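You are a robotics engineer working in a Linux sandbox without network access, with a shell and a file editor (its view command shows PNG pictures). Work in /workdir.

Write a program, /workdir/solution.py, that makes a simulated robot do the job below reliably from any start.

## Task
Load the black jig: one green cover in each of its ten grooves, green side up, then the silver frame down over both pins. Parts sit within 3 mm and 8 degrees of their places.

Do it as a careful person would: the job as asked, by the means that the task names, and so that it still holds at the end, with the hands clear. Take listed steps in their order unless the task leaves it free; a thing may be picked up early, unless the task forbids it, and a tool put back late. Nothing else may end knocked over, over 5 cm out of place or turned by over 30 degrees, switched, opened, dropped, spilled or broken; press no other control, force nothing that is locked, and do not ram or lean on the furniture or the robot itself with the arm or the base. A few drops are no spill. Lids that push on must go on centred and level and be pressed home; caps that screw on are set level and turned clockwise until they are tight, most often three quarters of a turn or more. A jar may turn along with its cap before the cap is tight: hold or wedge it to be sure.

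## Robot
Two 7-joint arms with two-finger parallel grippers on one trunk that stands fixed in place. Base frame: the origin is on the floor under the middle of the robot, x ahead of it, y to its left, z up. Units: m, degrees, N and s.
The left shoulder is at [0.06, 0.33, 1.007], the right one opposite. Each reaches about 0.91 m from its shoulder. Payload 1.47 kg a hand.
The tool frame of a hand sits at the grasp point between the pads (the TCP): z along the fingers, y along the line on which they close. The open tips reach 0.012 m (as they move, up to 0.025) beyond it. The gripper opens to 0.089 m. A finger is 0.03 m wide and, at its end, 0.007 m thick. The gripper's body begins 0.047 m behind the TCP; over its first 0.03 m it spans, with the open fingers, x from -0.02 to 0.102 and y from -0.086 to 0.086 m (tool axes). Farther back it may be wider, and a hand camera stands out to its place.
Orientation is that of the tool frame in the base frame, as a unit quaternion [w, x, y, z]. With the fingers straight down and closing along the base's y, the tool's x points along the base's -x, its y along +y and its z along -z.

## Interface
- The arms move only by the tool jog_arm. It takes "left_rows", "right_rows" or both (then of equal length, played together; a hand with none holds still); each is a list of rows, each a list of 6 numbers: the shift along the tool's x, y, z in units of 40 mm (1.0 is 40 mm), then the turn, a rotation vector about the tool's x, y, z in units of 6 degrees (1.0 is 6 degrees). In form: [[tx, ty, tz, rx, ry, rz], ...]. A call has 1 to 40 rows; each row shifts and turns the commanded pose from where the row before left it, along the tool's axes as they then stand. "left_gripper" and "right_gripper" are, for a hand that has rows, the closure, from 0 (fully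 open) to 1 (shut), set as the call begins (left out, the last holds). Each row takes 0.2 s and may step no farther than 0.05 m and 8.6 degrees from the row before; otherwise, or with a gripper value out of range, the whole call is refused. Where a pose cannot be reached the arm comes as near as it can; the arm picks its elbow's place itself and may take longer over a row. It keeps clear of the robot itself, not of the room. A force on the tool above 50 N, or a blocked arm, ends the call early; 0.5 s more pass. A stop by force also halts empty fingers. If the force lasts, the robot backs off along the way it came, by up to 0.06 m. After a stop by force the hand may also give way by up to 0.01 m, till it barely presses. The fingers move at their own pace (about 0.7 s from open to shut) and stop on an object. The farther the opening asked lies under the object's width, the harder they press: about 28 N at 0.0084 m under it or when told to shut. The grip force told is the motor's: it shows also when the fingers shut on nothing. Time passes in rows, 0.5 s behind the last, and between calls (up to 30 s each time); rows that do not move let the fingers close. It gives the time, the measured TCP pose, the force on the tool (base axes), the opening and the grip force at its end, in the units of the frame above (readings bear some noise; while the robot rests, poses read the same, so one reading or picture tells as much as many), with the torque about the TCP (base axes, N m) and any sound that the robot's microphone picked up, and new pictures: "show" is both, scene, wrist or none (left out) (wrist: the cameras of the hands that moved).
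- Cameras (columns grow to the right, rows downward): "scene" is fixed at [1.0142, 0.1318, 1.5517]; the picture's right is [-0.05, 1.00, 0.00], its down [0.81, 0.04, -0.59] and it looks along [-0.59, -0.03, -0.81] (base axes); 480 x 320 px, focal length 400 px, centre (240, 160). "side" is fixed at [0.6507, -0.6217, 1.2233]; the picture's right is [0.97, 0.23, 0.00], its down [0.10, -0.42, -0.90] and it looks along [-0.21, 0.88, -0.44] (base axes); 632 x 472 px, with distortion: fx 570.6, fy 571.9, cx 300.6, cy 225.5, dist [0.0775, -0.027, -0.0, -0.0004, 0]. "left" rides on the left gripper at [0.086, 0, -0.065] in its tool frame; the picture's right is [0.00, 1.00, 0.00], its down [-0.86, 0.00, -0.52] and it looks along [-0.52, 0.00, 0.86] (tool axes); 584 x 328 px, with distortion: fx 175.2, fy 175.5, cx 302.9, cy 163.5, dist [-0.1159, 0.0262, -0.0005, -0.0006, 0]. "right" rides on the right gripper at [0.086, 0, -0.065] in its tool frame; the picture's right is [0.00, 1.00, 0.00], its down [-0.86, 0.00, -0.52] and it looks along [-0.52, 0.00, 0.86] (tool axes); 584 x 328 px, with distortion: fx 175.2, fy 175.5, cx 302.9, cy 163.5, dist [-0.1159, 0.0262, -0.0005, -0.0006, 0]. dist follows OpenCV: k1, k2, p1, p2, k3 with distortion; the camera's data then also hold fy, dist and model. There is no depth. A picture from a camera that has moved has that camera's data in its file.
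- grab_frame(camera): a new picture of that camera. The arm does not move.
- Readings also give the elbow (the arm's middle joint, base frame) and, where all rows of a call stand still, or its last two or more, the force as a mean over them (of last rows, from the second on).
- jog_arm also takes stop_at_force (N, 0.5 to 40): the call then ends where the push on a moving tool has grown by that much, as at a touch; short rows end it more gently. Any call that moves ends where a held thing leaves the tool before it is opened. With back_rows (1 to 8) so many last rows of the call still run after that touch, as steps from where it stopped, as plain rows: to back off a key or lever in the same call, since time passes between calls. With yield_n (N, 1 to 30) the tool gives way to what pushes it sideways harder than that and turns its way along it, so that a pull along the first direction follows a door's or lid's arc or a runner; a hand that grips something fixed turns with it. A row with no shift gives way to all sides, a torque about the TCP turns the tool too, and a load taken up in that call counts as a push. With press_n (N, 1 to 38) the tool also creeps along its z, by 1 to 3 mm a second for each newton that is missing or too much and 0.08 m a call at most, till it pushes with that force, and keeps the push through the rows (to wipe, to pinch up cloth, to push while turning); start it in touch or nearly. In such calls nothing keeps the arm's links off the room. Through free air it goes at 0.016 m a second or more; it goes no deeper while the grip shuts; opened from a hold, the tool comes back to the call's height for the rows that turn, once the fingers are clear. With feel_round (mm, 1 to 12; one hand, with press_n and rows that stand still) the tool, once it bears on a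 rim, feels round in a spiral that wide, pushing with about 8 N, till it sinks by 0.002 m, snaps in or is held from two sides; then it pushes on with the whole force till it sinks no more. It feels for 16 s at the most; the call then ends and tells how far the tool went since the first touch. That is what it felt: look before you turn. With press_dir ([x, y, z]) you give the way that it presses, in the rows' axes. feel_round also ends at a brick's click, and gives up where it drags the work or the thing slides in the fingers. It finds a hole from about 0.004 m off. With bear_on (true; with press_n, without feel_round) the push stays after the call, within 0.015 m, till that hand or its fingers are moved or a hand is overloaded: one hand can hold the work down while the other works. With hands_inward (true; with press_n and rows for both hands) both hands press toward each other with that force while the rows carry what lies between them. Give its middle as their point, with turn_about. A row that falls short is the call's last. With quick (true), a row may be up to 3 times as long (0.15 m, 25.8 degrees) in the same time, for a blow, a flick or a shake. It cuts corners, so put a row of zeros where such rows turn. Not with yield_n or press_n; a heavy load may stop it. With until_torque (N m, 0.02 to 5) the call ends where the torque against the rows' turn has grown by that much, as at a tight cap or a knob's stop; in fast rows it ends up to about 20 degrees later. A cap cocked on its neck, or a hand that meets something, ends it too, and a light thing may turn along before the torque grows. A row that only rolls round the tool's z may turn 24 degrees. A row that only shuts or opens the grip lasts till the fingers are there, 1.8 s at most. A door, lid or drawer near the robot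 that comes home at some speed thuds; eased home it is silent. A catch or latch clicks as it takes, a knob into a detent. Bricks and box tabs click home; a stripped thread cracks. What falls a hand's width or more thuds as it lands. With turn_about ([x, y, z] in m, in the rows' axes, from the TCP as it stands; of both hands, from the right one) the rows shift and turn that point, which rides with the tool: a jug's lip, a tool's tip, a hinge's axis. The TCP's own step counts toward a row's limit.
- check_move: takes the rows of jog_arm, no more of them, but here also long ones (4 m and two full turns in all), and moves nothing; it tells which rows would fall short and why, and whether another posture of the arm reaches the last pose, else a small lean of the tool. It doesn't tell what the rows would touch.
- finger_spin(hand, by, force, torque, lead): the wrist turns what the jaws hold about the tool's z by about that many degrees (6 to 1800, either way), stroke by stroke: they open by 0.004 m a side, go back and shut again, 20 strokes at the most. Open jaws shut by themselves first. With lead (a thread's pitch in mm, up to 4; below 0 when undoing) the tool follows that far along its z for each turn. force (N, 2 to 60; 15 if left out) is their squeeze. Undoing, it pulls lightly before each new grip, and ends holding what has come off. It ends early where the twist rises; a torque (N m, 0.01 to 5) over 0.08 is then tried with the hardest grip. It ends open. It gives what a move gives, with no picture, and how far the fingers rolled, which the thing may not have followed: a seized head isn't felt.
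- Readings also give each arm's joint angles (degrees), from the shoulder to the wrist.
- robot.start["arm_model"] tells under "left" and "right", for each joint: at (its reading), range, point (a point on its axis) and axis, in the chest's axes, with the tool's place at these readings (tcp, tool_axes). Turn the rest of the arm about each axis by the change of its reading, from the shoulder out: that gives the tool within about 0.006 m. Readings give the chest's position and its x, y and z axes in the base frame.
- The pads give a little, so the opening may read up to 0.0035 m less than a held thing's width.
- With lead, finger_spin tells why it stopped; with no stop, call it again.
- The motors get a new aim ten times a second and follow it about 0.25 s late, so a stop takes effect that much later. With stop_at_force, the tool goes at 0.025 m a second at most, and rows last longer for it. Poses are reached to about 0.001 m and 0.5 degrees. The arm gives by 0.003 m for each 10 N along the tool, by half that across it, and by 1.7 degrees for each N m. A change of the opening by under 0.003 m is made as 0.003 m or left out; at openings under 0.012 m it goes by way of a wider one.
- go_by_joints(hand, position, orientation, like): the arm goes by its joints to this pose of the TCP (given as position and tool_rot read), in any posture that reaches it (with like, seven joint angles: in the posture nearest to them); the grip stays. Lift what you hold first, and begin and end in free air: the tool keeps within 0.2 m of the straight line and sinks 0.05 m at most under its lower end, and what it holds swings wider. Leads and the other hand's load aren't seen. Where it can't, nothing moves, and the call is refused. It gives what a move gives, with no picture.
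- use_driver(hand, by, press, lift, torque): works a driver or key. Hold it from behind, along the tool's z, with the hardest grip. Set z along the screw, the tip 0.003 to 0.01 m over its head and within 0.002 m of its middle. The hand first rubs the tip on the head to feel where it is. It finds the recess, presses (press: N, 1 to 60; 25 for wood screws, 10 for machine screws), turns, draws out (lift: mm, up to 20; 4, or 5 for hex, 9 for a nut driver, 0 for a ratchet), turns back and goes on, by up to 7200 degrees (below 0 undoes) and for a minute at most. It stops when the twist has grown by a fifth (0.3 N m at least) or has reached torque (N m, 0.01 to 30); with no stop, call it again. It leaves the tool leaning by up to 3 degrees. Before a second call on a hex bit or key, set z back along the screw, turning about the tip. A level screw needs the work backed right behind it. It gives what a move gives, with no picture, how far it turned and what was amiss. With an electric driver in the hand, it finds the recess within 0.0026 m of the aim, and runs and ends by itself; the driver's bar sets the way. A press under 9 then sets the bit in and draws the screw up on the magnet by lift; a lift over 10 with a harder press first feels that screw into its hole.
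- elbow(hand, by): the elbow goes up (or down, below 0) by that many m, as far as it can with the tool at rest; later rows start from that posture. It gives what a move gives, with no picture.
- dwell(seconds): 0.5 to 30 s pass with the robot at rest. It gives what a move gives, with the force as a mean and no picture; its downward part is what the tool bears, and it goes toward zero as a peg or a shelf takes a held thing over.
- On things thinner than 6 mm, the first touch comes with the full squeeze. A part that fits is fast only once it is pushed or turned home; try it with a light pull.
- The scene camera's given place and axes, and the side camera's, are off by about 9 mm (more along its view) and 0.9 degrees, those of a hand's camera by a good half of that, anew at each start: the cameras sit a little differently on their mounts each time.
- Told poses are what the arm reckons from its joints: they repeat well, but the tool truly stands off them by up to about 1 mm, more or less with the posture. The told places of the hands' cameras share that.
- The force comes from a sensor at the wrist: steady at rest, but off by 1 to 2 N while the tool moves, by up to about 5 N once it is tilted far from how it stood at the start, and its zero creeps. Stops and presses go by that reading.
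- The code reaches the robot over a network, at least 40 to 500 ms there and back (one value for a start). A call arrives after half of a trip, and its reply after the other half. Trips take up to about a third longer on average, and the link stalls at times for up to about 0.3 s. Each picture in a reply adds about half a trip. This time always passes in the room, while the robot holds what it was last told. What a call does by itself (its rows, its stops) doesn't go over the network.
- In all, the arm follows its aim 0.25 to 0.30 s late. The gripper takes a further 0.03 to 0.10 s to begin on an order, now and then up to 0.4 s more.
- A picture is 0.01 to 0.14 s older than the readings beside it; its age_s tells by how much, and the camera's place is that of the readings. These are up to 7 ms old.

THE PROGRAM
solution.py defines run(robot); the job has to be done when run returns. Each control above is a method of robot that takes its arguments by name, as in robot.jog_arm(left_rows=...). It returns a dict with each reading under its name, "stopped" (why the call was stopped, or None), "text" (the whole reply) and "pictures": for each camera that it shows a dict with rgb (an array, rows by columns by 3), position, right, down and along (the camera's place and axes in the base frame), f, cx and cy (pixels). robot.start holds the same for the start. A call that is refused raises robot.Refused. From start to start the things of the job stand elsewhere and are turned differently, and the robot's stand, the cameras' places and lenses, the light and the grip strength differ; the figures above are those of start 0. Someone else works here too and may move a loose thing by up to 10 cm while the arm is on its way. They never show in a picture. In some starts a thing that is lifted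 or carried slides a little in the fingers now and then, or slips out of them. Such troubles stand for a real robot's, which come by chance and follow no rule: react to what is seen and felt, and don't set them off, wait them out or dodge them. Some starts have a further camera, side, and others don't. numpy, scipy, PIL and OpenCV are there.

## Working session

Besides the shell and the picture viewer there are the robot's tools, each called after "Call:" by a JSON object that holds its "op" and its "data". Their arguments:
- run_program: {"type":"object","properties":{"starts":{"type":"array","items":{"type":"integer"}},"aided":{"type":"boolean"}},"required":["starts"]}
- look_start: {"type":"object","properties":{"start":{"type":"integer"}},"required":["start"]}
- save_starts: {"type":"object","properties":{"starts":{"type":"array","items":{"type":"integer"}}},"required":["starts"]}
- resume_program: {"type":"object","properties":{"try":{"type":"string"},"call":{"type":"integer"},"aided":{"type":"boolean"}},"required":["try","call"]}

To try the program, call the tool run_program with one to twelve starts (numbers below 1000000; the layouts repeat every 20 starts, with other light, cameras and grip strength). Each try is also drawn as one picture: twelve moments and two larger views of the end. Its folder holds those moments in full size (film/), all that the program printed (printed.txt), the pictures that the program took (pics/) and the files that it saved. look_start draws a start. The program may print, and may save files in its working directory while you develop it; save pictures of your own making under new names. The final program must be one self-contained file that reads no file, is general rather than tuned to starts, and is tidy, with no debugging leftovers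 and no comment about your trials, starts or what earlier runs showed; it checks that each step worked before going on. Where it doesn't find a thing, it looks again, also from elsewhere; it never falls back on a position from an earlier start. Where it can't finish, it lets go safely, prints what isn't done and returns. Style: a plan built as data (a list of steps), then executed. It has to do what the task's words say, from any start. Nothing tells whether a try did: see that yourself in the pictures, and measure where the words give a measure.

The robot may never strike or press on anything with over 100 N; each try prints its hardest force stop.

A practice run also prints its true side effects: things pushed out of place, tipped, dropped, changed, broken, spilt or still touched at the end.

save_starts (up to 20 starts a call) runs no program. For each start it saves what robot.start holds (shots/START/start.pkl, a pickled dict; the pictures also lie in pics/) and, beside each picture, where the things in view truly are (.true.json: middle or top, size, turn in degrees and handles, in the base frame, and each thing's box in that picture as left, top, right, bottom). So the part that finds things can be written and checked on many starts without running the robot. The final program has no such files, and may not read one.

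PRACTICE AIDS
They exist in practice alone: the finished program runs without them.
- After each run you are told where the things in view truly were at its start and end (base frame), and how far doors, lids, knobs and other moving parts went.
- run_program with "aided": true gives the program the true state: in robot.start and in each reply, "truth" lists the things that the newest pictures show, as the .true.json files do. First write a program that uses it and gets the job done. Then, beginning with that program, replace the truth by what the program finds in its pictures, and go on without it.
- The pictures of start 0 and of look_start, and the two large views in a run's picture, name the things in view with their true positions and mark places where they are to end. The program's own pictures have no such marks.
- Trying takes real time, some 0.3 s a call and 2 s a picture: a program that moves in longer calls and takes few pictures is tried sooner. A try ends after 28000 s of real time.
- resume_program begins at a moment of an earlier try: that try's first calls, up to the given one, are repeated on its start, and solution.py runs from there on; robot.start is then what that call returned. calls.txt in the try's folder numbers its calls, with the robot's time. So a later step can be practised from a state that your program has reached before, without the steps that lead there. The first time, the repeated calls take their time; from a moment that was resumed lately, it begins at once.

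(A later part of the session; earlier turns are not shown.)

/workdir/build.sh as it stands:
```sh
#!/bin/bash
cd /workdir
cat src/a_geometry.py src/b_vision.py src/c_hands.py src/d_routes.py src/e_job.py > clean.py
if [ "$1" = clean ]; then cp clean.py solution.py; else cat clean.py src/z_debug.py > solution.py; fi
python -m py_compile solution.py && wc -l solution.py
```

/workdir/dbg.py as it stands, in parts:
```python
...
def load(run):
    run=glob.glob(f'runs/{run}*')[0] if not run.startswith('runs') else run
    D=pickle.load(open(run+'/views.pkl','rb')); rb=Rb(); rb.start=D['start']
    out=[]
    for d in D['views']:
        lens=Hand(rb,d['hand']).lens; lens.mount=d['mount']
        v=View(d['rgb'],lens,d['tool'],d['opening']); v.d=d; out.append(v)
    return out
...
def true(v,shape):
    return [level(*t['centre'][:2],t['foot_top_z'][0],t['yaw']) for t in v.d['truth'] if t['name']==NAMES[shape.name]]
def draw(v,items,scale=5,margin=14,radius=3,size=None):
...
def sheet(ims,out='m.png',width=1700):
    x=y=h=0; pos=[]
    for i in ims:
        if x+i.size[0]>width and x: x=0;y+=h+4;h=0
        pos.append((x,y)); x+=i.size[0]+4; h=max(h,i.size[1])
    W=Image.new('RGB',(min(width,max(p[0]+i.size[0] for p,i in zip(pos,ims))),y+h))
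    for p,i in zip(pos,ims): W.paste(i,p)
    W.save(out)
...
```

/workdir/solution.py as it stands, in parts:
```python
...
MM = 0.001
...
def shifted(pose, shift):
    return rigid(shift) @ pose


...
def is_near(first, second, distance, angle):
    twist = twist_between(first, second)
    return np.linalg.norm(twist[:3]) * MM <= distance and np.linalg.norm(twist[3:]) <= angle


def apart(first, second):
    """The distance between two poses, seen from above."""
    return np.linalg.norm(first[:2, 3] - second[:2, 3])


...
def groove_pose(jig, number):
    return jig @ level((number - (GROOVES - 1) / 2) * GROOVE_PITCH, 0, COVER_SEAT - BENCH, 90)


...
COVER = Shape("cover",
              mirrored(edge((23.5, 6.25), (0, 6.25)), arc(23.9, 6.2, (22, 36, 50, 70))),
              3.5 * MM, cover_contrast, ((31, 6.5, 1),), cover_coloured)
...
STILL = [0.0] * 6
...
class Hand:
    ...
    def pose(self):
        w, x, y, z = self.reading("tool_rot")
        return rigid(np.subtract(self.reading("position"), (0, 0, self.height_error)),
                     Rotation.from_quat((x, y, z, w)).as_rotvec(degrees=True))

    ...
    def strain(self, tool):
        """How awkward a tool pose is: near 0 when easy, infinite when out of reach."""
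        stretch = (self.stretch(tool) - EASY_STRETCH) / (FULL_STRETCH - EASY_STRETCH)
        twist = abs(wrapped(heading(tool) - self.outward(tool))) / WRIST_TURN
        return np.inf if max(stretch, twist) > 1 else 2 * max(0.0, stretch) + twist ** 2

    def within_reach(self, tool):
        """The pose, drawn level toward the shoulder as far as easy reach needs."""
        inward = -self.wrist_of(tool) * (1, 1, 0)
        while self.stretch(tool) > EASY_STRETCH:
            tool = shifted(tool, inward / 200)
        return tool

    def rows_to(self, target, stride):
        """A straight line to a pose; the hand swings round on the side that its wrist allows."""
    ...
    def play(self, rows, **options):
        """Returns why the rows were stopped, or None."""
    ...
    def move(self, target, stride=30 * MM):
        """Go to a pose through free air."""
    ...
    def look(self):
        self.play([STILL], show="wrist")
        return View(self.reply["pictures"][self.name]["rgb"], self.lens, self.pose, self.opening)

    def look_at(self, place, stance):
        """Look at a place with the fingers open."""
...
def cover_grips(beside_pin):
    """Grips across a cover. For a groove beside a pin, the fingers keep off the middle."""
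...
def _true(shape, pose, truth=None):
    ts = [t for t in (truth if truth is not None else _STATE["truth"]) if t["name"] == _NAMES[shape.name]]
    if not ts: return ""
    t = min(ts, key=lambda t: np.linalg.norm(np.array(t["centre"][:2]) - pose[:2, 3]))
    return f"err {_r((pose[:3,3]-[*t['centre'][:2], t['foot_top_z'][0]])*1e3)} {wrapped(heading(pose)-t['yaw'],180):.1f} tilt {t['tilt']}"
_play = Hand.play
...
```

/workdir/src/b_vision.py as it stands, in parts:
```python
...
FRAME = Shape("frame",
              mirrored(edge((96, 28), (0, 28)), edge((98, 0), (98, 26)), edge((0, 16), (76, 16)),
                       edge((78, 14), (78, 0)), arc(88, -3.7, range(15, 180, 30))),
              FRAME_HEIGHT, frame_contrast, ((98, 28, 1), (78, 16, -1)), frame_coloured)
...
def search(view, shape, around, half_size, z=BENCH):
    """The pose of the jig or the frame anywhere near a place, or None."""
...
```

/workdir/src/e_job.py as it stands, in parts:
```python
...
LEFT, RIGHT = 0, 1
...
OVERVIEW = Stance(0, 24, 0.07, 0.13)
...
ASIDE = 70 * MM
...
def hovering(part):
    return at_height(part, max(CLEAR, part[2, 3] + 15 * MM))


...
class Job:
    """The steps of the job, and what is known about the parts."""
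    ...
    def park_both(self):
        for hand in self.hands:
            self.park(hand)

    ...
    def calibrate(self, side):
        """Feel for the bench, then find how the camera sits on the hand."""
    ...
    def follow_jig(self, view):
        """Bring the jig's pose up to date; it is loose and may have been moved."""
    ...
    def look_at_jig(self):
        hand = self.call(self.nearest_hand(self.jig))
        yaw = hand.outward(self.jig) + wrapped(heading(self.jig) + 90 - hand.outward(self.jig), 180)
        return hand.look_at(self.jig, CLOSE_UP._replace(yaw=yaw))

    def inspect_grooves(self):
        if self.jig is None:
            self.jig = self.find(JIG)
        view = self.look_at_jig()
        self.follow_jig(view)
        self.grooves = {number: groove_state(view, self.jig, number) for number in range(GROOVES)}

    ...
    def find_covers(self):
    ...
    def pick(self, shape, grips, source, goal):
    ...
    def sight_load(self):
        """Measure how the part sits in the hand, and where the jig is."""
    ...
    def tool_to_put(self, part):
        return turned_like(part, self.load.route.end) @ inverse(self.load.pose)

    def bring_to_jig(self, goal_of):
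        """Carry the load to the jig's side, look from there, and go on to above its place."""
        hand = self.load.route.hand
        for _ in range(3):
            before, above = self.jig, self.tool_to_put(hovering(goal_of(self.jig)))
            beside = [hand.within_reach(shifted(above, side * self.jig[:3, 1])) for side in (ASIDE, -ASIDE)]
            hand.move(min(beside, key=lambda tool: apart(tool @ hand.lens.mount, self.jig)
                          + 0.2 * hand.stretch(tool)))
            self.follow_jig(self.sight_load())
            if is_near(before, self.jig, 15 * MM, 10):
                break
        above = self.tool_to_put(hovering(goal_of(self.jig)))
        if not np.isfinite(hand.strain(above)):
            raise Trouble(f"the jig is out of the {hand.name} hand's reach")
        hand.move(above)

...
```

View /workdir/m.png

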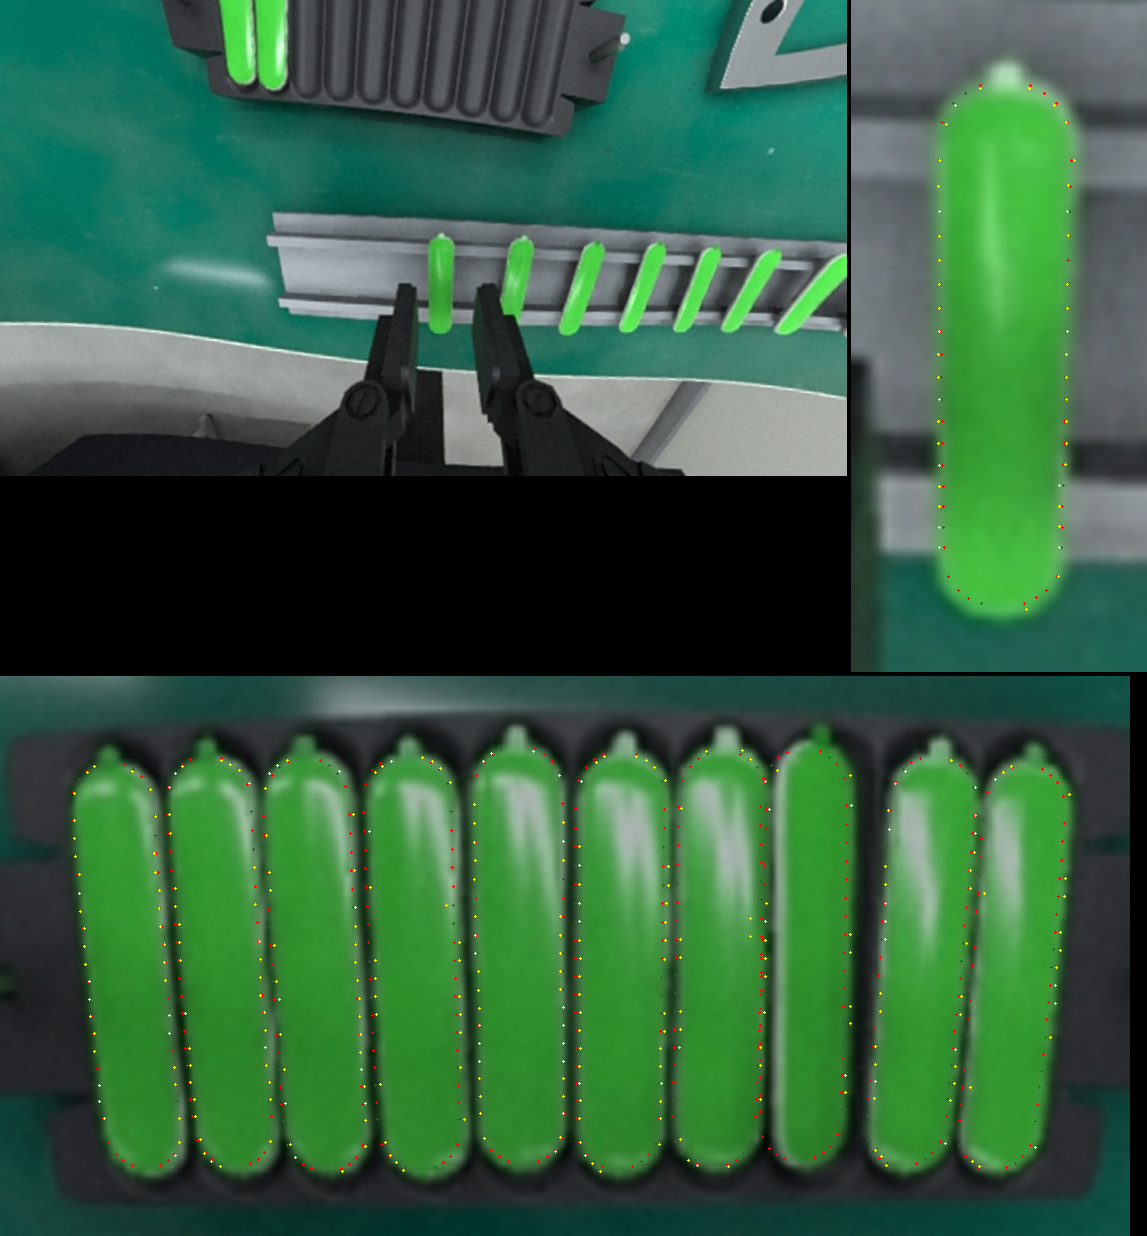

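```bash
cd /workdir; awk '/c21[0-9]\]|c22[0-9]\]|c23[0-5]\]/' runs/010_start20/debug.txt | grep -v " groove [0-9] seated" | cut -c1-200; grep -E "tilt 2[0-9]$" runs/010_start20/debug.txt | cut -c1-190; cat > t1.py <<'EOF'
exec(open('dbg.py').read())
vs=load('010_start20')
ims=[Image.fromarray(cv2.resize(vs[n].d['rgb'][120:300,200:400],None,fx=4,fy=4,interpolation=cv2.INTER_CUBIC)) for n in (49,50)]
ims.append(draw(vs[-1],[(FRAME,true(vs[-1],FRAME)[0])],4,8,2))
print([ (t['centre'],t['tilt']) for t in vs[-1].d['truth'] if t['name']=='green cover'])
sheet(ims)
EOF
python t1.py
```

```text
[420s c212] look 47 left pick [0.566, -0.055, 0.831] yaw -5 lean 12 w 0.0235 F 0.1 [54.3, 35.1, -18.2, 96.4, 5.8, 40.1, 31.3]
[420s c212]    fit sight cover v 47 [0.5614, -0.0548, 0.7722] -4.7 tilt 0.0 moved [0.16, 0.01, 0.18, -0.0, 0.0, -0.02] s0.67 v1.00 err [0.4, -0.8, 0.2] 0.3 tilt 0
[420s c212]    fit sight cover v 47 [0.5613, -0.0548, 0.772] -4.7 tilt 0.0 moved [-0.11, 0.0, 0.0, -0.0, 0.0, 0.0] s0.82 v1.00 err [0.3, -0.8, 0.0] 0.3 tilt 0
[437s c221] look 48 left sight_load [0.654, 0.167, 0.83] yaw 16 lean 12 w 0.0133 F 16.1 [39.1, 32.9, -25.1, 102.2, 11.0, 37.9, 26.2]
[437s c221]    fit sight_load cover v 48 [0.6501, 0.1657, 0.8017] 16.1 tilt 0.1 moved [-0.52, -0.28, -0.0, 0.0, -0.0, 0.47] s0.75 v1.00 err [0.1, -0.3, -0.3] 0.1 tilt 2
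[437s c221]    fit follow_jig jig v 48 [0.7079, 0.2204, 0.76] 105.5 tilt 0.0 moved [-0.13, -0.17, 0.0, -0.0, 0.0, 0.02] s0.77 v1.00 err [-0.1, -0.6, 0.0] 0.5 tilt 0
[443s c224] look 49 left sight_load [0.722, 0.186, 0.808] yaw 15 lean 12 w 0.0133 F 16.2 [30.1, 45.6, -21.7, 84.2, 13.7, 42.5, 21.7]
[443s c224]    fit sight_load cover v 49 [0.7184, 0.185, 0.7797] 15.7 tilt 0.1 moved [-0.0, 0.08, 0.0, 0.0, -0.0, 0.06] s0.90 v0.97 err [0.4, -1.0, -0.3] 0.7 tilt 2
[443s c224]    fit jig_stays jig v 49 [0.708, 0.2204, 0.76] 105.5 tilt 0.0 moved [-0.03, -0.11, -0.0, -0.0, 0.0, -0.0] s0.76 v0.66 err [0.0, -0.6, 0.0] 0.5 tilt 0
[452s c230] look 50 left load_next_groove [0.722, 0.186, 0.831] yaw 15 lean 12 w 0.0177 F 0.0 [30.4, 43.5, -22.2, 83.7, 12.9, 45.1, 22.1]
[452s c230]    fit groove_state cover v 50 [0.7173, 0.1865, 0.773] -163.0 tilt 0.0 moved [0.05, -1.87, -0.0, -0.0, 0.0, 1.5] s0.47 v1.00 err [-0.7, -1.5, 1.0] 0.0 tilt 26
[452s c230]    groove 2 astray
[458s c233] look 51 left look_at [0.655, 0.206, 0.824] yaw 15 lean 18 w 0.0884 F 0.1 [38.8, 30.5, -26.8, 110.3, 8.6, 27.1, 25.4]
[458s c233]    fit follow_jig jig v 51 [0.7081, 0.2205, 0.76] 105.4 tilt 0.0 moved [0.01, -0.27, 0.0, 0.0, 0.0, -0.09] s0.77 v1.00 err [0.1, -0.5, 0.0] 0.4 tilt 0
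[458s c233]    fit groove_state cover v 51 [0.7198, 0.1852, 0.773] -163.1 tilt 0.0 moved [-1.89, 0.07, 0.0, -0.0, -0.0, 1.43] s0.33 v1.00 err [1.8, -2.8, 1.0] -0.1 tilt 26
[458s c233]    fit groove_state cover v 51 [0.7147, 0.1996, 0.773] -164.6 tilt 0.0 moved [-0.75, -0.32, 0.0, -0.0, -0.0, -0.03] s0.75 v1.00 err [0.7, -0.4, 0.0] 0.4 tilt 0
[458s c233]    fit groove_state cover v 51 [0.71, 0.2134, 0.773] -165.3 tilt 0.0 moved [0.09, -0.13, 0.0, -0.0, -0.0, -0.79] s0.67 v1.00 err [-0.0, -0.6, 0.0] -0.3 tilt 0
[458s c233]    fit groove_state cover v 51 [0.7069, 0.2281, 0.773] -165.1 tilt 0.0 moved [-0.78, -0.27, 0.0, -0.0, 0.0, -0.52] s0.83 v1.00 err [-0.1, 0.1, 0.0] -0.1 tilt 0
[458s c233]    fit groove_state cover v 51 [0.7017, 0.2422, 0.773] -164.7 tilt 0.0 moved [0.38, -0.46, 0.0, 0.0, 0.0, -0.15] s0.75 v1.00 err [-0.3, -0.8, 0.0] 0.3 tilt 0
[458s c233]    fit groove_state cover v 51 [0.6986, 0.2568, 0.773] -164.9 tilt 0.0 moved [-0.45, -0.56, 0.0, 0.0, 0.0, -0.34] s0.75 v1.00 err [0.6, -0.2, 0.0] 0.1 tilt 0
[458s c233]    fit groove_state cover v 51 [0.6948, 0.2708, 0.773] -164.7 tilt 0.0 moved [-0.58, -0.24, 0.0, 0.0, 0.0, -0.12] s0.65 v1.00 err [-0.2, -0.2, -0.0] 0.3 tilt 0
[458s c233]    fit groove_state cover v 51 [0.6901, 0.2851, 0.773] -165.0 tilt 0.0 moved [0.18, -0.46, 0.0, 0.0, -0.0, -0.46] s0.42 v1.00 err [-0.9, 0.1, -0.0] -0.0 tilt 0
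[452s c230]    fit groove_state cover v 50 [0.7173, 0.1865, 0.773] -163.0 tilt 0.0 moved [0.05, -1.87, -0.0, -0.0, 0.0, 1.5] s0.47 v1.00 err [-0.7, -1.5, 1.0] 0.0 tilt 26
[458s c233]    fit groove_state cover v 51 [0.7198, 0.1852, 0.773] -163.1 tilt 0.0 moved [-1.89, 0.07, 0.0, -0.0, -0.0, 1.43] s0.33 v1.00 err [1.8, -2.8, 1.0] -0.1 tilt 26
[556s c286]    fit groove_state cover v 60 [0.7177, 0.1846, 0.773] -163.2 tilt 0.0 moved [0.24, -0.0, -0.0, -0.0, -0.0, 1.31] s0.25 v1.00 err [-0.3, -3.4, 1.0] -0.2 tilt 24
[576s c293]    fit groove_state cover v 62 [0.7182, 0.1845, 0.773] -163.4 tilt 0.0 moved [-0.07, 0.06, -0.0, -0.0, 0.0, 1.12] s0.33 v1.00 err [0.2, -3.5, 1.0] -0.4 tilt 24
[([0.691, 0.285, 0.776], 0), ([0.695, 0.271, 0.776], 0), ([0.699, 0.257, 0.776], 0), ([0.702, 0.242, 0.776], 0), ([0.707, 0.228, 0.776], 0), ([0.71, 0.214, 0.776], 0), ([0.714, 0.2, 0.776], 0), ([0.719, 0.185, 0.776], 0), ([0.722, 0.171, 0.776], 0), ([0.725, 0.157, 0.776], 0)]
```

View /workdir/m.png

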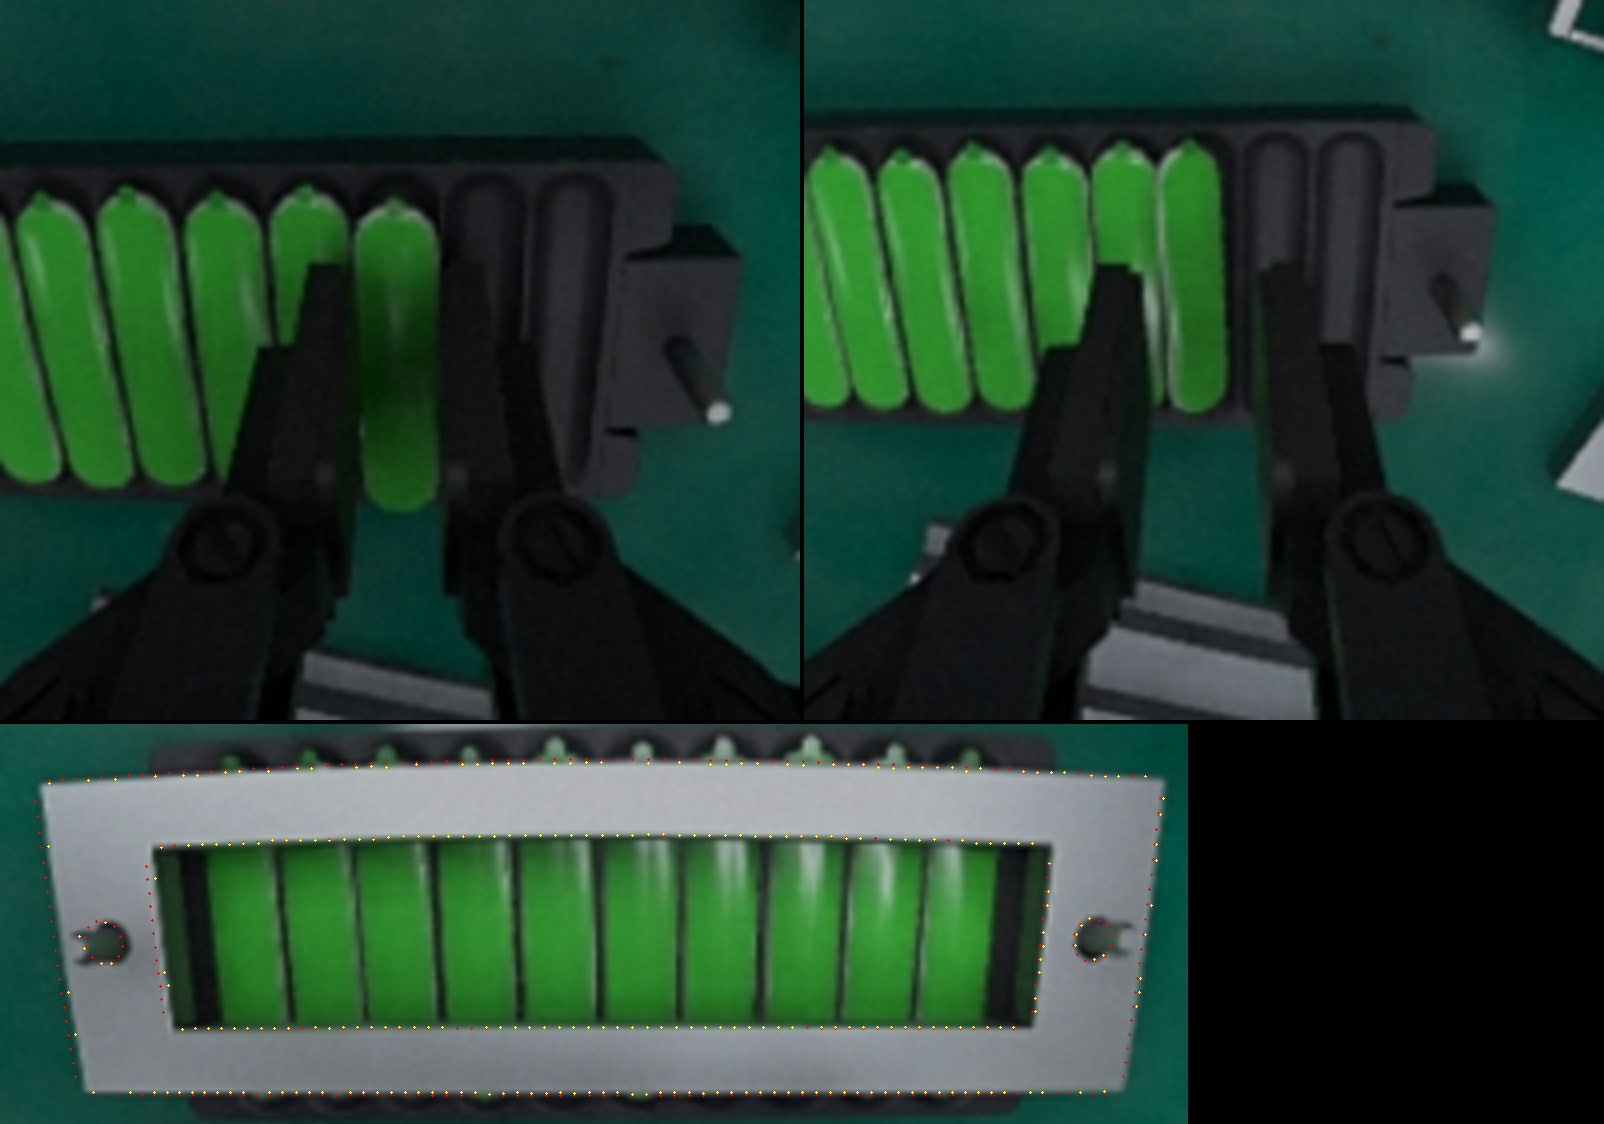

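```bash
cd /workdir; python - <<'EOF'
p='src/e_job.py'; s=open(p).read()
old=s[s.index("            beside = [hand.within_reach("):s.index("            self.follow_jig(self.sight_load())\n            if is_near(before")]
new='''            hand.move(min((shifted(above, side * self.jig[:3, 1]) for side in (ASIDE, -ASIDE)),
                          key=lambda tool: apart(tool @ hand.lens.mount, self.jig) + hand.strain(tool)))
'''
s=s.replace(old,new); open(p,'w').write(s)
EOF
./build.sh; cat > src/x_drop.py <<'EOF'

def _run(robot):
    job = Job(robot); job.park_both(); job.calibrate(LEFT); job.hands[RIGHT].shoulder = job.hands[RIGHT].shoulder + (-1, 0, 0)
    job.inspect_grooves(); job.find_covers(); job.covers.sort(key=lambda p: -p[1, 3])
    spots = [(0, 0), (2, 12), (4, 25), (6, 38), (8, 50), (1, 70), (5, 85), "rest", "rest", "bench"]
    for cover, spot in zip(list(job.covers), spots):
        try:
            hand = job.pick(COVER, cover_grips(False), cover, groove_pose(job.jig, 4))
            if isinstance(spot, tuple):
                above = job.tool_to_put(hovering(groove_pose(job.jig, spot[0])))
                side = -np.sign(job.jig[0, 1])
                hand.move(shifted(above, side * (spot[1] + 40) * MM * job.jig[:3, 1]))
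                target = shifted(above, side * (spot[1] - 20) * MM * job.jig[:3, 1])
            elif spot == "rest":
                target = shifted(hand.pose, (0.01, 0.06, 0))
            else:
                hand.move(shifted(hand.pose, (0.06, 0.0, 0))); target = shifted(hand.pose, (0.0, 0.06, 0))
            hand.play(hand.rows_to(target, 0.02) + [STILL] * 3, left_gripper=0.7)
            job.load = None
            v = hand.look()
            t = min([t for t in hand.reply["truth"] if t["name"] == "green cover"], key=lambda t: np.linalg.norm(np.subtract(t["centre"][:2], hand.pose[:2, 3])))
            print(spot, t["centre"], t["yaw"], t["tilt"], t["foot_top_z"])
        except Trouble as e:
            print(spot, e); job.load = None
    job.look_at_jig(); job.hands[0].look_at(job.jig, OVERVIEW)
    print([(t["centre"], t["tilt"]) for t in job.hands[0].reply["truth"] if t["name"] == "green cover"])
EOF
cat src/x_drop.py >> solution.py
```

```text
1116 solution.py
```

Call:
{"op": "run_program", "data": {"starts": [23,26,29], "aided": true}}

```text
start 23: the program ran to its end; ended at 289 s after 150 calls; force stops 0; side effects: none; picture: runs/011_start23/film.png
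truly, at the start (base frame, m): black grooved jig middle [0.75, 0.23, 0.777], turned -90.0 degrees; green cover middle [0.635, 0.32, 0.774], turned 5.0 degrees; green cover middle [0.637, 0.28, 0.774], turned 7.0 degrees; green cover middle [0.64, 0.24, 0.774], turned 7.0 degrees; green cover middle [0.644, 0.199, 0.774], turned 4.0 degrees; green cover middle [0.646, 0.159, 0.774], turned 2.0 degrees; green cover middle [0.651, 0.119, 0.774], turned 4.0 degrees; green cover middle [0.653, 0.079, 0.774], turned 7.0 degrees; green cover middle [0.656, 0.041, 0.774], turned 4.0 degrees; green cover middle [0.659, 0.0, 0.774], turned 3.0 degrees; green cover middle [0.663, -0.04, 0.774], turned 2.0 degrees; hold-down frame middle [0.766, -0.036, 0.764], turned 95.0 degrees; ribbed cover rest middle [0.649, 0.14, 0.766], turned -86.0 degrees
truly, at the end (base frame, m): black grooved jig middle [0.75, 0.23, 0.777], turned -90.0 degrees; green cover middle [0.708, 0.153, 0.776], turned 0.0 degrees; green cover middle [0.692, 0.183, 0.765], turned 53.0 degrees; green cover middle [0.686, 0.233, 0.763], turned -74.0 degrees; green cover middle [0.676, 0.266, 0.771], turned -5.0 degrees; green cover middle [0.677, 0.311, 0.77], turned -25.0 degrees; green cover middle [0.643, 0.177, 0.774], turned -2.0 degrees; green cover middle [0.631, 0.198, 0.774], turned 14.0 degrees; green cover middle [0.661, 0.041, 0.774], turned 5.0 degrees; green cover middle [0.664, 0.007, 0.774], turned 13.0 degrees; green cover middle [0.718, -0.048, 0.767], turned 41.0 degrees; hold-down frame middle [0.766, -0.036, 0.764], turned 95.0 degrees; ribbed cover rest middle [0.649, 0.14, 0.766], turned -86.0 degrees; roller wheel middle [0.86, 0.2, 0.775], turned to 0.4 degrees (shut 0.0, open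 360.0); hand roller middle [0.86, 0.262, 0.772], turned -90.0 degrees; clear key middle [0.96, 0.278, 0.786], slid to -0.0 (shut 0.0, open 0.002)
truly, parts that move: roller wheel turns from 0 (shut) to 360 (open) degrees: 0.4 at the start, 0.4 to 0.4 on the way, 0.4 at the end; plus-one key slides from 0 (shut) to 2 (open) mm: -0 at the start, -0 to -0 on the way, -0 at the end; clear key slides from 0 (shut) to 2 (open) mm: -0 at the start, -0 to -0 on the way, -0 at the end; press ram slides from 0 (shut) to 28 (open) mm: 0 at the start, 0 to 0 on the way, 0 at the end; press lever turns from 0 (shut) to 80 (open) degrees: -0 at the start, -0 to -0 on the way, -0 at the end
(0, 0) [0.708, 0.153, 0.776] -2.0 22 [0.762, 0.79]
(2, 12) [0.709, 0.153, 0.776] 0.0 23 [0.762, 0.791]
(4, 25) [0.683, 0.232, 0.765] -68.0 13 [0.759, 0.771]
(6, 38) [0.686, 0.233, 0.763] -74.0 21 [0.759, 0.768]
(8, 50) [0.676, 0.266, 0.771] -5.0 17 [0.759, 0.782]
(1, 70) [0.692, 0.183, 0.765] 53.0 173 [0.76, 0.77]
(5, 85) [0.686, 0.233, 0.763] -74.0 21 [0.759, 0.768]
rest [0.661, 0.041, 0.774] 5.0 0 [0.772, 0.777]
rest [0.661, 0.041, 0.774] 5.0 0 [0.772, 0.777]
bench [0.664, 0.007, 0.774] 13.0 0 [0.772, 0.777]
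[([0.708, 0.153, 0.776], 23), ([0.692, 0.183, 0.765], 173), ([0.686, 0.233, 0.763], 20), ([0.676, 0.266, 0.771], 17), ([0.677, 0.311, 0.77], 16), ([0.643, 0.177, 0.774], 0), ([0.631, 0.198, 0.774], 15), ([0.661, 0.041, 0.774], 0), ([0.664, 0.007, 0.774], 0), ([0.718, -0.048, 0.767], 170)]

start 26: the program ran to its end; ended at 307 s after 166 calls; force stops 0; side effects: none; picture: runs/011_start26/film.png
truly, at the start (base frame, m): black grooved jig middle [0.75, 0.18, 0.777], turned -90.0 degrees; green cover middle [0.629, 0.281, 0.774], turned -2.0 degrees; green cover middle [0.626, 0.241, 0.774], turned 0.0 degrees; green cover middle [0.624, 0.201, 0.774], turned 0.0 degrees; green cover middle [0.623, 0.16, 0.774], turned -2.0 degrees; green cover middle [0.621, 0.12, 0.774], turned -5.0 degrees; green cover middle [0.621, 0.08, 0.774], turned -2.0 degrees; green cover middle [0.619, 0.04, 0.774], turned 0.0 degrees; green cover middle [0.618, 0.001, 0.774], turned -2.0 degrees; green cover middle [0.616, -0.039, 0.774], turned -4.0 degrees; green cover middle [0.615, -0.08, 0.774], turned -5.0 degrees; hold-down frame middle [0.745, -0.042, 0.764], turned -110.0 degrees; ribbed cover rest middle [0.621, 0.101, 0.766], turned -92.0 degrees
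truly, at the end (base frame, m): black grooved jig middle [0.75, 0.18, 0.777], turned -90.0 degrees; green cover middle [0.692, 0.139, 0.762], turned 94.0 degrees; green cover middle [0.7, 0.137, 0.773], turned -18.0 degrees; green cover middle [0.703, 0.171, 0.774], turned -8.0 degrees; green cover middle [0.671, 0.196, 0.769], turned -27.0 degrees; green cover middle [0.669, 0.233, 0.77], turned 21.0 degrees; green cover middle [0.639, 0.128, 0.774], turned -2.0 degrees; green cover middle [0.63, 0.187, 0.774], turned 0.0 degrees; green cover middle [0.616, -0.018, 0.774], turned -23.0 degrees; green cover middle [0.616, -0.04, 0.774], turned -6.0 degrees; green cover middle [0.673, -0.077, 0.765], turned 13.0 degrees; hold-down frame middle [0.745, -0.042, 0.764], turned -110.0 degrees; ribbed cover rest middle [0.621, 0.101, 0.766], turned -92.0 degrees; roller wheel middle [0.86, 0.15, 0.775], turned to 0.4 degrees (shut 0.0, open 360.0); hand roller middle [0.86, 0.213, 0.772], turned -90.0 degrees; clear key middle [0.96, 0.228, 0.786], slid to -0.0 (shut 0.0, open 0.002)
truly, parts that move: roller wheel turns from 0 (shut) to 360 (open) degrees: 0.4 at the start, 0.4 to 0.4 on the way, 0.4 at the end; clear key slides from 0 (shut) to 2 (open) mm: -0 at the start, -0 to -0 on the way, -0 at the end; top small drawer unit drawer slides from 0 (shut) to 315 (open) mm: 0 at the start, 0 to 0 on the way, 0 at the end; press ram slides from 0 (shut) to 28 (open) mm: 0 at the start, 0 to 0 on the way, 0 at the end
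(0, 0) [0.692, 0.14, 0.762] 94.0 180 [0.76, 0.765]
(2, 12) [0.7, 0.137, 0.773] -18.0 22 [0.759, 0.787]
(4, 25) [0.703, 0.171, 0.774] -8.0 24 [0.759, 0.789]
(6, 38) [0.703, 0.171, 0.774] -8.0 24 [0.759, 0.789]
(8, 50) [0.669, 0.233, 0.77] 21.0 166 [0.759, 0.78]
(1, 70) [0.7, 0.137, 0.773] -18.0 22 [0.759, 0.787]
(5, 85) [0.671, 0.196, 0.769] -27.0 166 [0.759, 0.779]
rest [0.639, 0.128, 0.774] -2.0 17 [0.763, 0.786]
rest the fingers met something on their way to the cover
bench [0.673, -0.077, 0.765] 13.0 176 [0.76, 0.769]
[([0.692, 0.139, 0.762], 180), ([0.7, 0.137, 0.773], 22), ([0.703, 0.171, 0.774], 24), ([0.671, 0.196, 0.769], 166), ([0.669, 0.233, 0.77], 166), ([0.639, 0.128, 0.774], 17), ([0.63, 0.187, 0.774], 0), ([0.616, -0.018, 0.774], 180), ([0.616, -0.04, 0.774], 0), ([0.673, -0.077, 0.765], 176)]

start 29: the program ran to its end; ended at 71 s after 33 calls; force stops 0; side effects: none; picture: runs/011_start29/film.png
truly, at the start (base frame, m): black grooved jig middle [0.627, 0.216, 0.777], turned -95.0 degrees; green cover middle [0.523, 0.394, 0.774], turned -7.0 degrees; green cover middle [0.517, 0.355, 0.774], turned -5.0 degrees; green cover middle [0.511, 0.315, 0.774], turned -5.0 degrees; green cover middle [0.507, 0.274, 0.774], turned -8.0 degrees; green cover middle [0.501, 0.235, 0.774], turned -10.0 degrees; green cover middle [0.498, 0.195, 0.774], turned -8.0 degrees; green cover middle [0.492, 0.155, 0.774], turned -5.0 degrees; green cover middle [0.487, 0.117, 0.774], turned -8.0 degrees; green cover middle [0.482, 0.077, 0.774], turned -9.0 degrees; green cover middle [0.477, 0.036, 0.774], turned -10.0 degrees; hold-down frame middle [0.643, -0.049, 0.764], turned 71.0 degrees; press lever middle [0.809, -0.02, 1.078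], turned to -0.0 degrees (shut 0.0, open 80.0); ribbed cover rest middle [0.5, 0.215, 0.766], turned -98.0 degrees; press ram middle [0.82, 0.02, 0.875], slid to 0.0 (shut 0.0, open 0.028)
truly, at the end (base frame, m): black grooved jig middle [0.627, 0.216, 0.777], turned -95.0 degrees; green cover middle [0.523, 0.394, 0.774], turned -7.0 degrees; green cover middle [0.517, 0.355, 0.774], turned -5.0 degrees; green cover middle [0.511, 0.315, 0.774], turned -5.0 degrees; green cover middle [0.507, 0.274, 0.774], turned -8.0 degrees; green cover middle [0.501, 0.235, 0.774], turned -10.0 degrees; green cover middle [0.498, 0.195, 0.774], turned -8.0 degrees; green cover middle [0.492, 0.155, 0.774], turned -5.0 degrees; green cover middle [0.487, 0.117, 0.774], turned -8.0 degrees; green cover middle [0.482, 0.077, 0.774], turned -9.0 degrees; green cover middle [0.477, 0.036, 0.774], turned -10.0 degrees; hold-down frame middle [0.643, -0.049, 0.764], turned 71.0 degrees; ribbed cover rest middle [0.5, 0.215, 0.766], turned -98.0 degrees; plastic cover middle [0.698, 0.48, 0.776], turned -90.0 degrees; plastic cover middle [0.713, 0.48, 0.776], turned -90.0 degrees; plastic cover middle [0.699, 0.644, 0.776], turned -94.0 degrees
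truly, parts that move: press lever turns from 0 (shut) to 80 (open) degrees: -0 at the start, -0 to -0 on the way, -0 at the end; press ram slides from 0 (shut) to 28 (open) mm: 0 at the start, 0 to 0 on the way, 0 at the end; roller wheel turns from 0 (shut) to 360 (open) degrees: 0.4 at the start, 0.4 to 0.4 on the way, 0.4 at the end; clear key slides from 0 (shut) to 2 (open) mm: -0 at the start, -0 to -0 on the way, -0 at the end
le "solution.py", line 1120, in _run
    job.inspect_grooves(); job.find_covers(); job.covers.sort(key=lambda p: -p[1, 3])
                           ~~~~~~~~~~~~~~~^^
  File "solution.py", line 827, in find_covers
    for view in self.survey():
                ~~~~~~~~~~~^^
  File "solution.py", line 784, in survey
    self.overviews.append(self.call(self.hands[side]).look_at(level(x, y, BENCH, 0), OVERVIEW))
                          ~~~~~~~~~~~~~~~~~~~~~~~~~~~~~~~~~~~^^^^^^^^^^^^^^^^^^^^^^^^^^^^^^^^^
  File "solution.py", line 616, in look_at
    self.move(self.within_reach(tool_for(tips, stance.lean, FULL_OPENING)), 40 * MM)
    ~~~~~~~~~^^^^^^^^^^^^^^^^^^^^^^^^^^^^^^^^^^^^^^^^^^^^^^^^^^^^^^^^^^^^^^^^^^^^^^^
  File "solution.py", line 586, in move
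    raise Trouble(f"the {self.name} hand did not get where it was sent")
<run_path>.Trouble: the right hand did not get where it was sent
```

```bash
cd /workdir; cat > t1.py <<'EOF'
exec(open('dbg.py').read())
ims=[]
for r in ('011_start23','011_start26'):
    vs=load(r)
    ims.append(Image.fromarray(cv2.resize(vs[-2].d['rgb'][40:300,130:480],None,fx=2.4,fy=2.4,interpolation=cv2.INTER_CUBIC)))
    ims.append(Image.fromarray(cv2.resize(vs[-1].d['rgb'][60:270,180:460],None,fx=3,fy=3,interpolation=cv2.INTER_CUBIC)))
sheet(ims)
print([t for t in vs[-1].d['truth'] if t['name']=='green cover'][0])
EOF
python t1.py
```

```text
{'name': 'green cover', 'centre': [0.692, 0.139, 0.762], 'size': [0.062, 0.013, 0.005], 'yaw': 94.0, 'tilt': 180, 'foot_top_z': [0.76, 0.765]}
```

View /workdir/m.png

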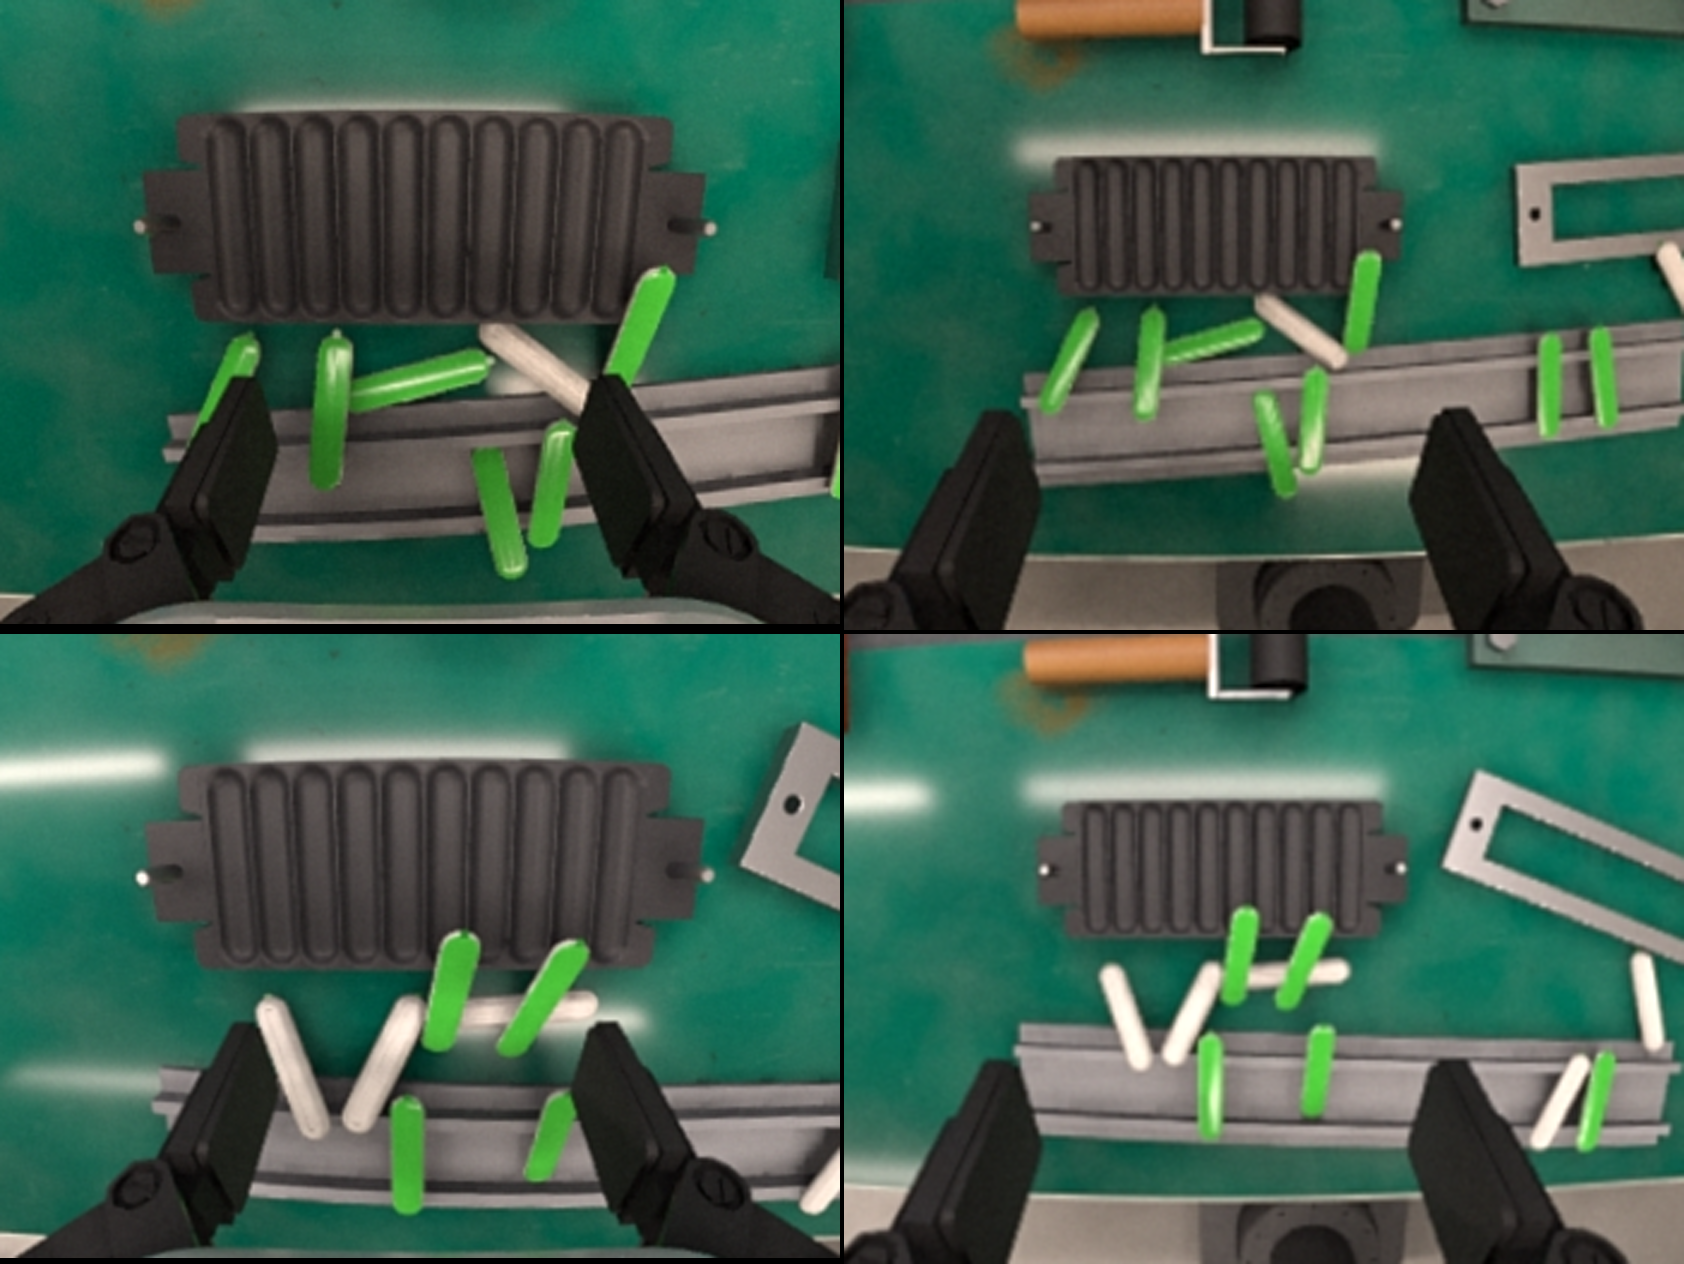

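```bash
cd /workdir; python - <<'EOF'
import re,glob
for d in sorted(glob.glob('runs/009*')+glob.glob('runs/010*')):
    out=[];n=0
    for l in open(d+'/debug.txt'):
        if 'fit sight_load' in l:
            n+=1
            m=eval(re.search(r'moved (\[.*?\])',l).group(1)); e=re.search(r'err (\[.*?\]) (\S+) tilt (\S+)',l)
            er=eval(e.group(1)); t=float(e.group(3))
            if max(map(abs,m))>1.2 or t>2 or abs(er[2])>1.5: out.append((l.split()[1],l.split()[4],m,er,t))
    print(d,n); [print('   ',o) for o in out]
EOF
```

```text
runs/009_start1 22
runs/009_start14 22
    ('c303]', 'frame', [-0.2, -0.48, -1.49, -0.06, -0.42, 0.11], [0.4, 2.1, -0.8], 0.0)
runs/009_start2 22
    ('c243]', 'cover', [-0.21, -0.13, 0.0, -0.0, 0.0, -1.48], [-0.7, 0.1, -0.0], 1.0)
    ('c263]', 'cover', [-1.55, 0.15, 0.0, 0.0, 0.0, 0.25], [-2.2, -0.7, 0.3], 1.0)
runs/009_start8 24
    ('c323]', 'frame', [-0.5, -0.17, -1.47, -0.09, 0.01, -0.1], [0.2, 0.2, -1.3], 0.0)
runs/010_start20 22
    ('c306]', 'frame', [-0.07, -0.17, -1.45, -0.21, 0.01, -0.1], [-0.2, -0.3, -0.2], 0.0)
runs/010_start23 22
    ('c60]', 'cover', [-0.24, -0.45, 0.0, -0.0, 0.0, 1.26], [0.4, -0.3, 0.5], 1.0)
    ('c203]', 'cover', [-0.54, -0.25, 0.0, 0.0, 0.0, -0.41], [-0.4, -0.9, -0.1], 3.0)
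    ('c206]', 'cover', [-0.03, 0.02, 0.0, 0.0, 0.0, -0.18], [-0.5, -0.5, 0.1], 3.0)
    ('c299]', 'frame', [-0.04, -0.78, -2.43, -0.12, 0.04, 0.04], [0.2, -0.4, -1.3], 0.0)
runs/010_start24 22
    ('c124]', 'cover', [0.14, 0.55, -0.0, 0.0, -0.0, -0.1], [0.4, 0.5, 3.7], 3.0)
    ('c127]', 'cover', [0.53, -0.07, -0.0, 0.0, -0.0, -0.33], [1.0, 1.3, 3.1], 2.0)
    ('c171]', 'cover', [1.0, 0.12, -0.0, 0.0, -0.0, 1.36], [-1.2, 0.1, 2.4], 0.0)
runs/010_start25 22
    ('c177]', 'cover', [-1.8, -0.23, 0.0, 0.0, 0.0, 0.2], [-0.9, -0.8, 0.3], 1.0)
    ('c272]', 'cover', [-1.66, -0.14, 0.0, 0.0, 0.0, 0.02], [-1.5, 0.7, 0.4], 2.0)
    ('c329]', 'frame', [-0.31, -0.21, -2.29, 0.49, -0.35, 0.15], [0.2, -0.4, -0.9], 0.0)
runs/010_start26 22
runs/010_start27 24
runs/010_start29 22
    ('c294]', 'frame', [-0.11, 0.11, -1.42, 0.03, 0.15, -0.03], [-0.6, 0.1, -0.8], 0.0)
runs/010_start30 22
    ('c68]', 'cover', [0.51, 0.02, 0.0, -0.0, 0.0, -1.22], [0.0, -0.2, 0.3], 1.0)
    ('c259]', 'cover', [-1.82, -0.17, 0.0, 0.0, 0.0, -0.28], [-1.3, -0.5, 0.1], 1.0)
    ('c295]', 'frame', [-0.06, 0.56, -2.49, 1.72, -0.5, -0.1], [1.1, 0.4, -1.6], 0.0)
    ('c297]', 'frame', [0.04, -0.25, 0.37, -1.79, 0.29, 0.06], [-0.2, -0.2, -0.2], 2.0)
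```

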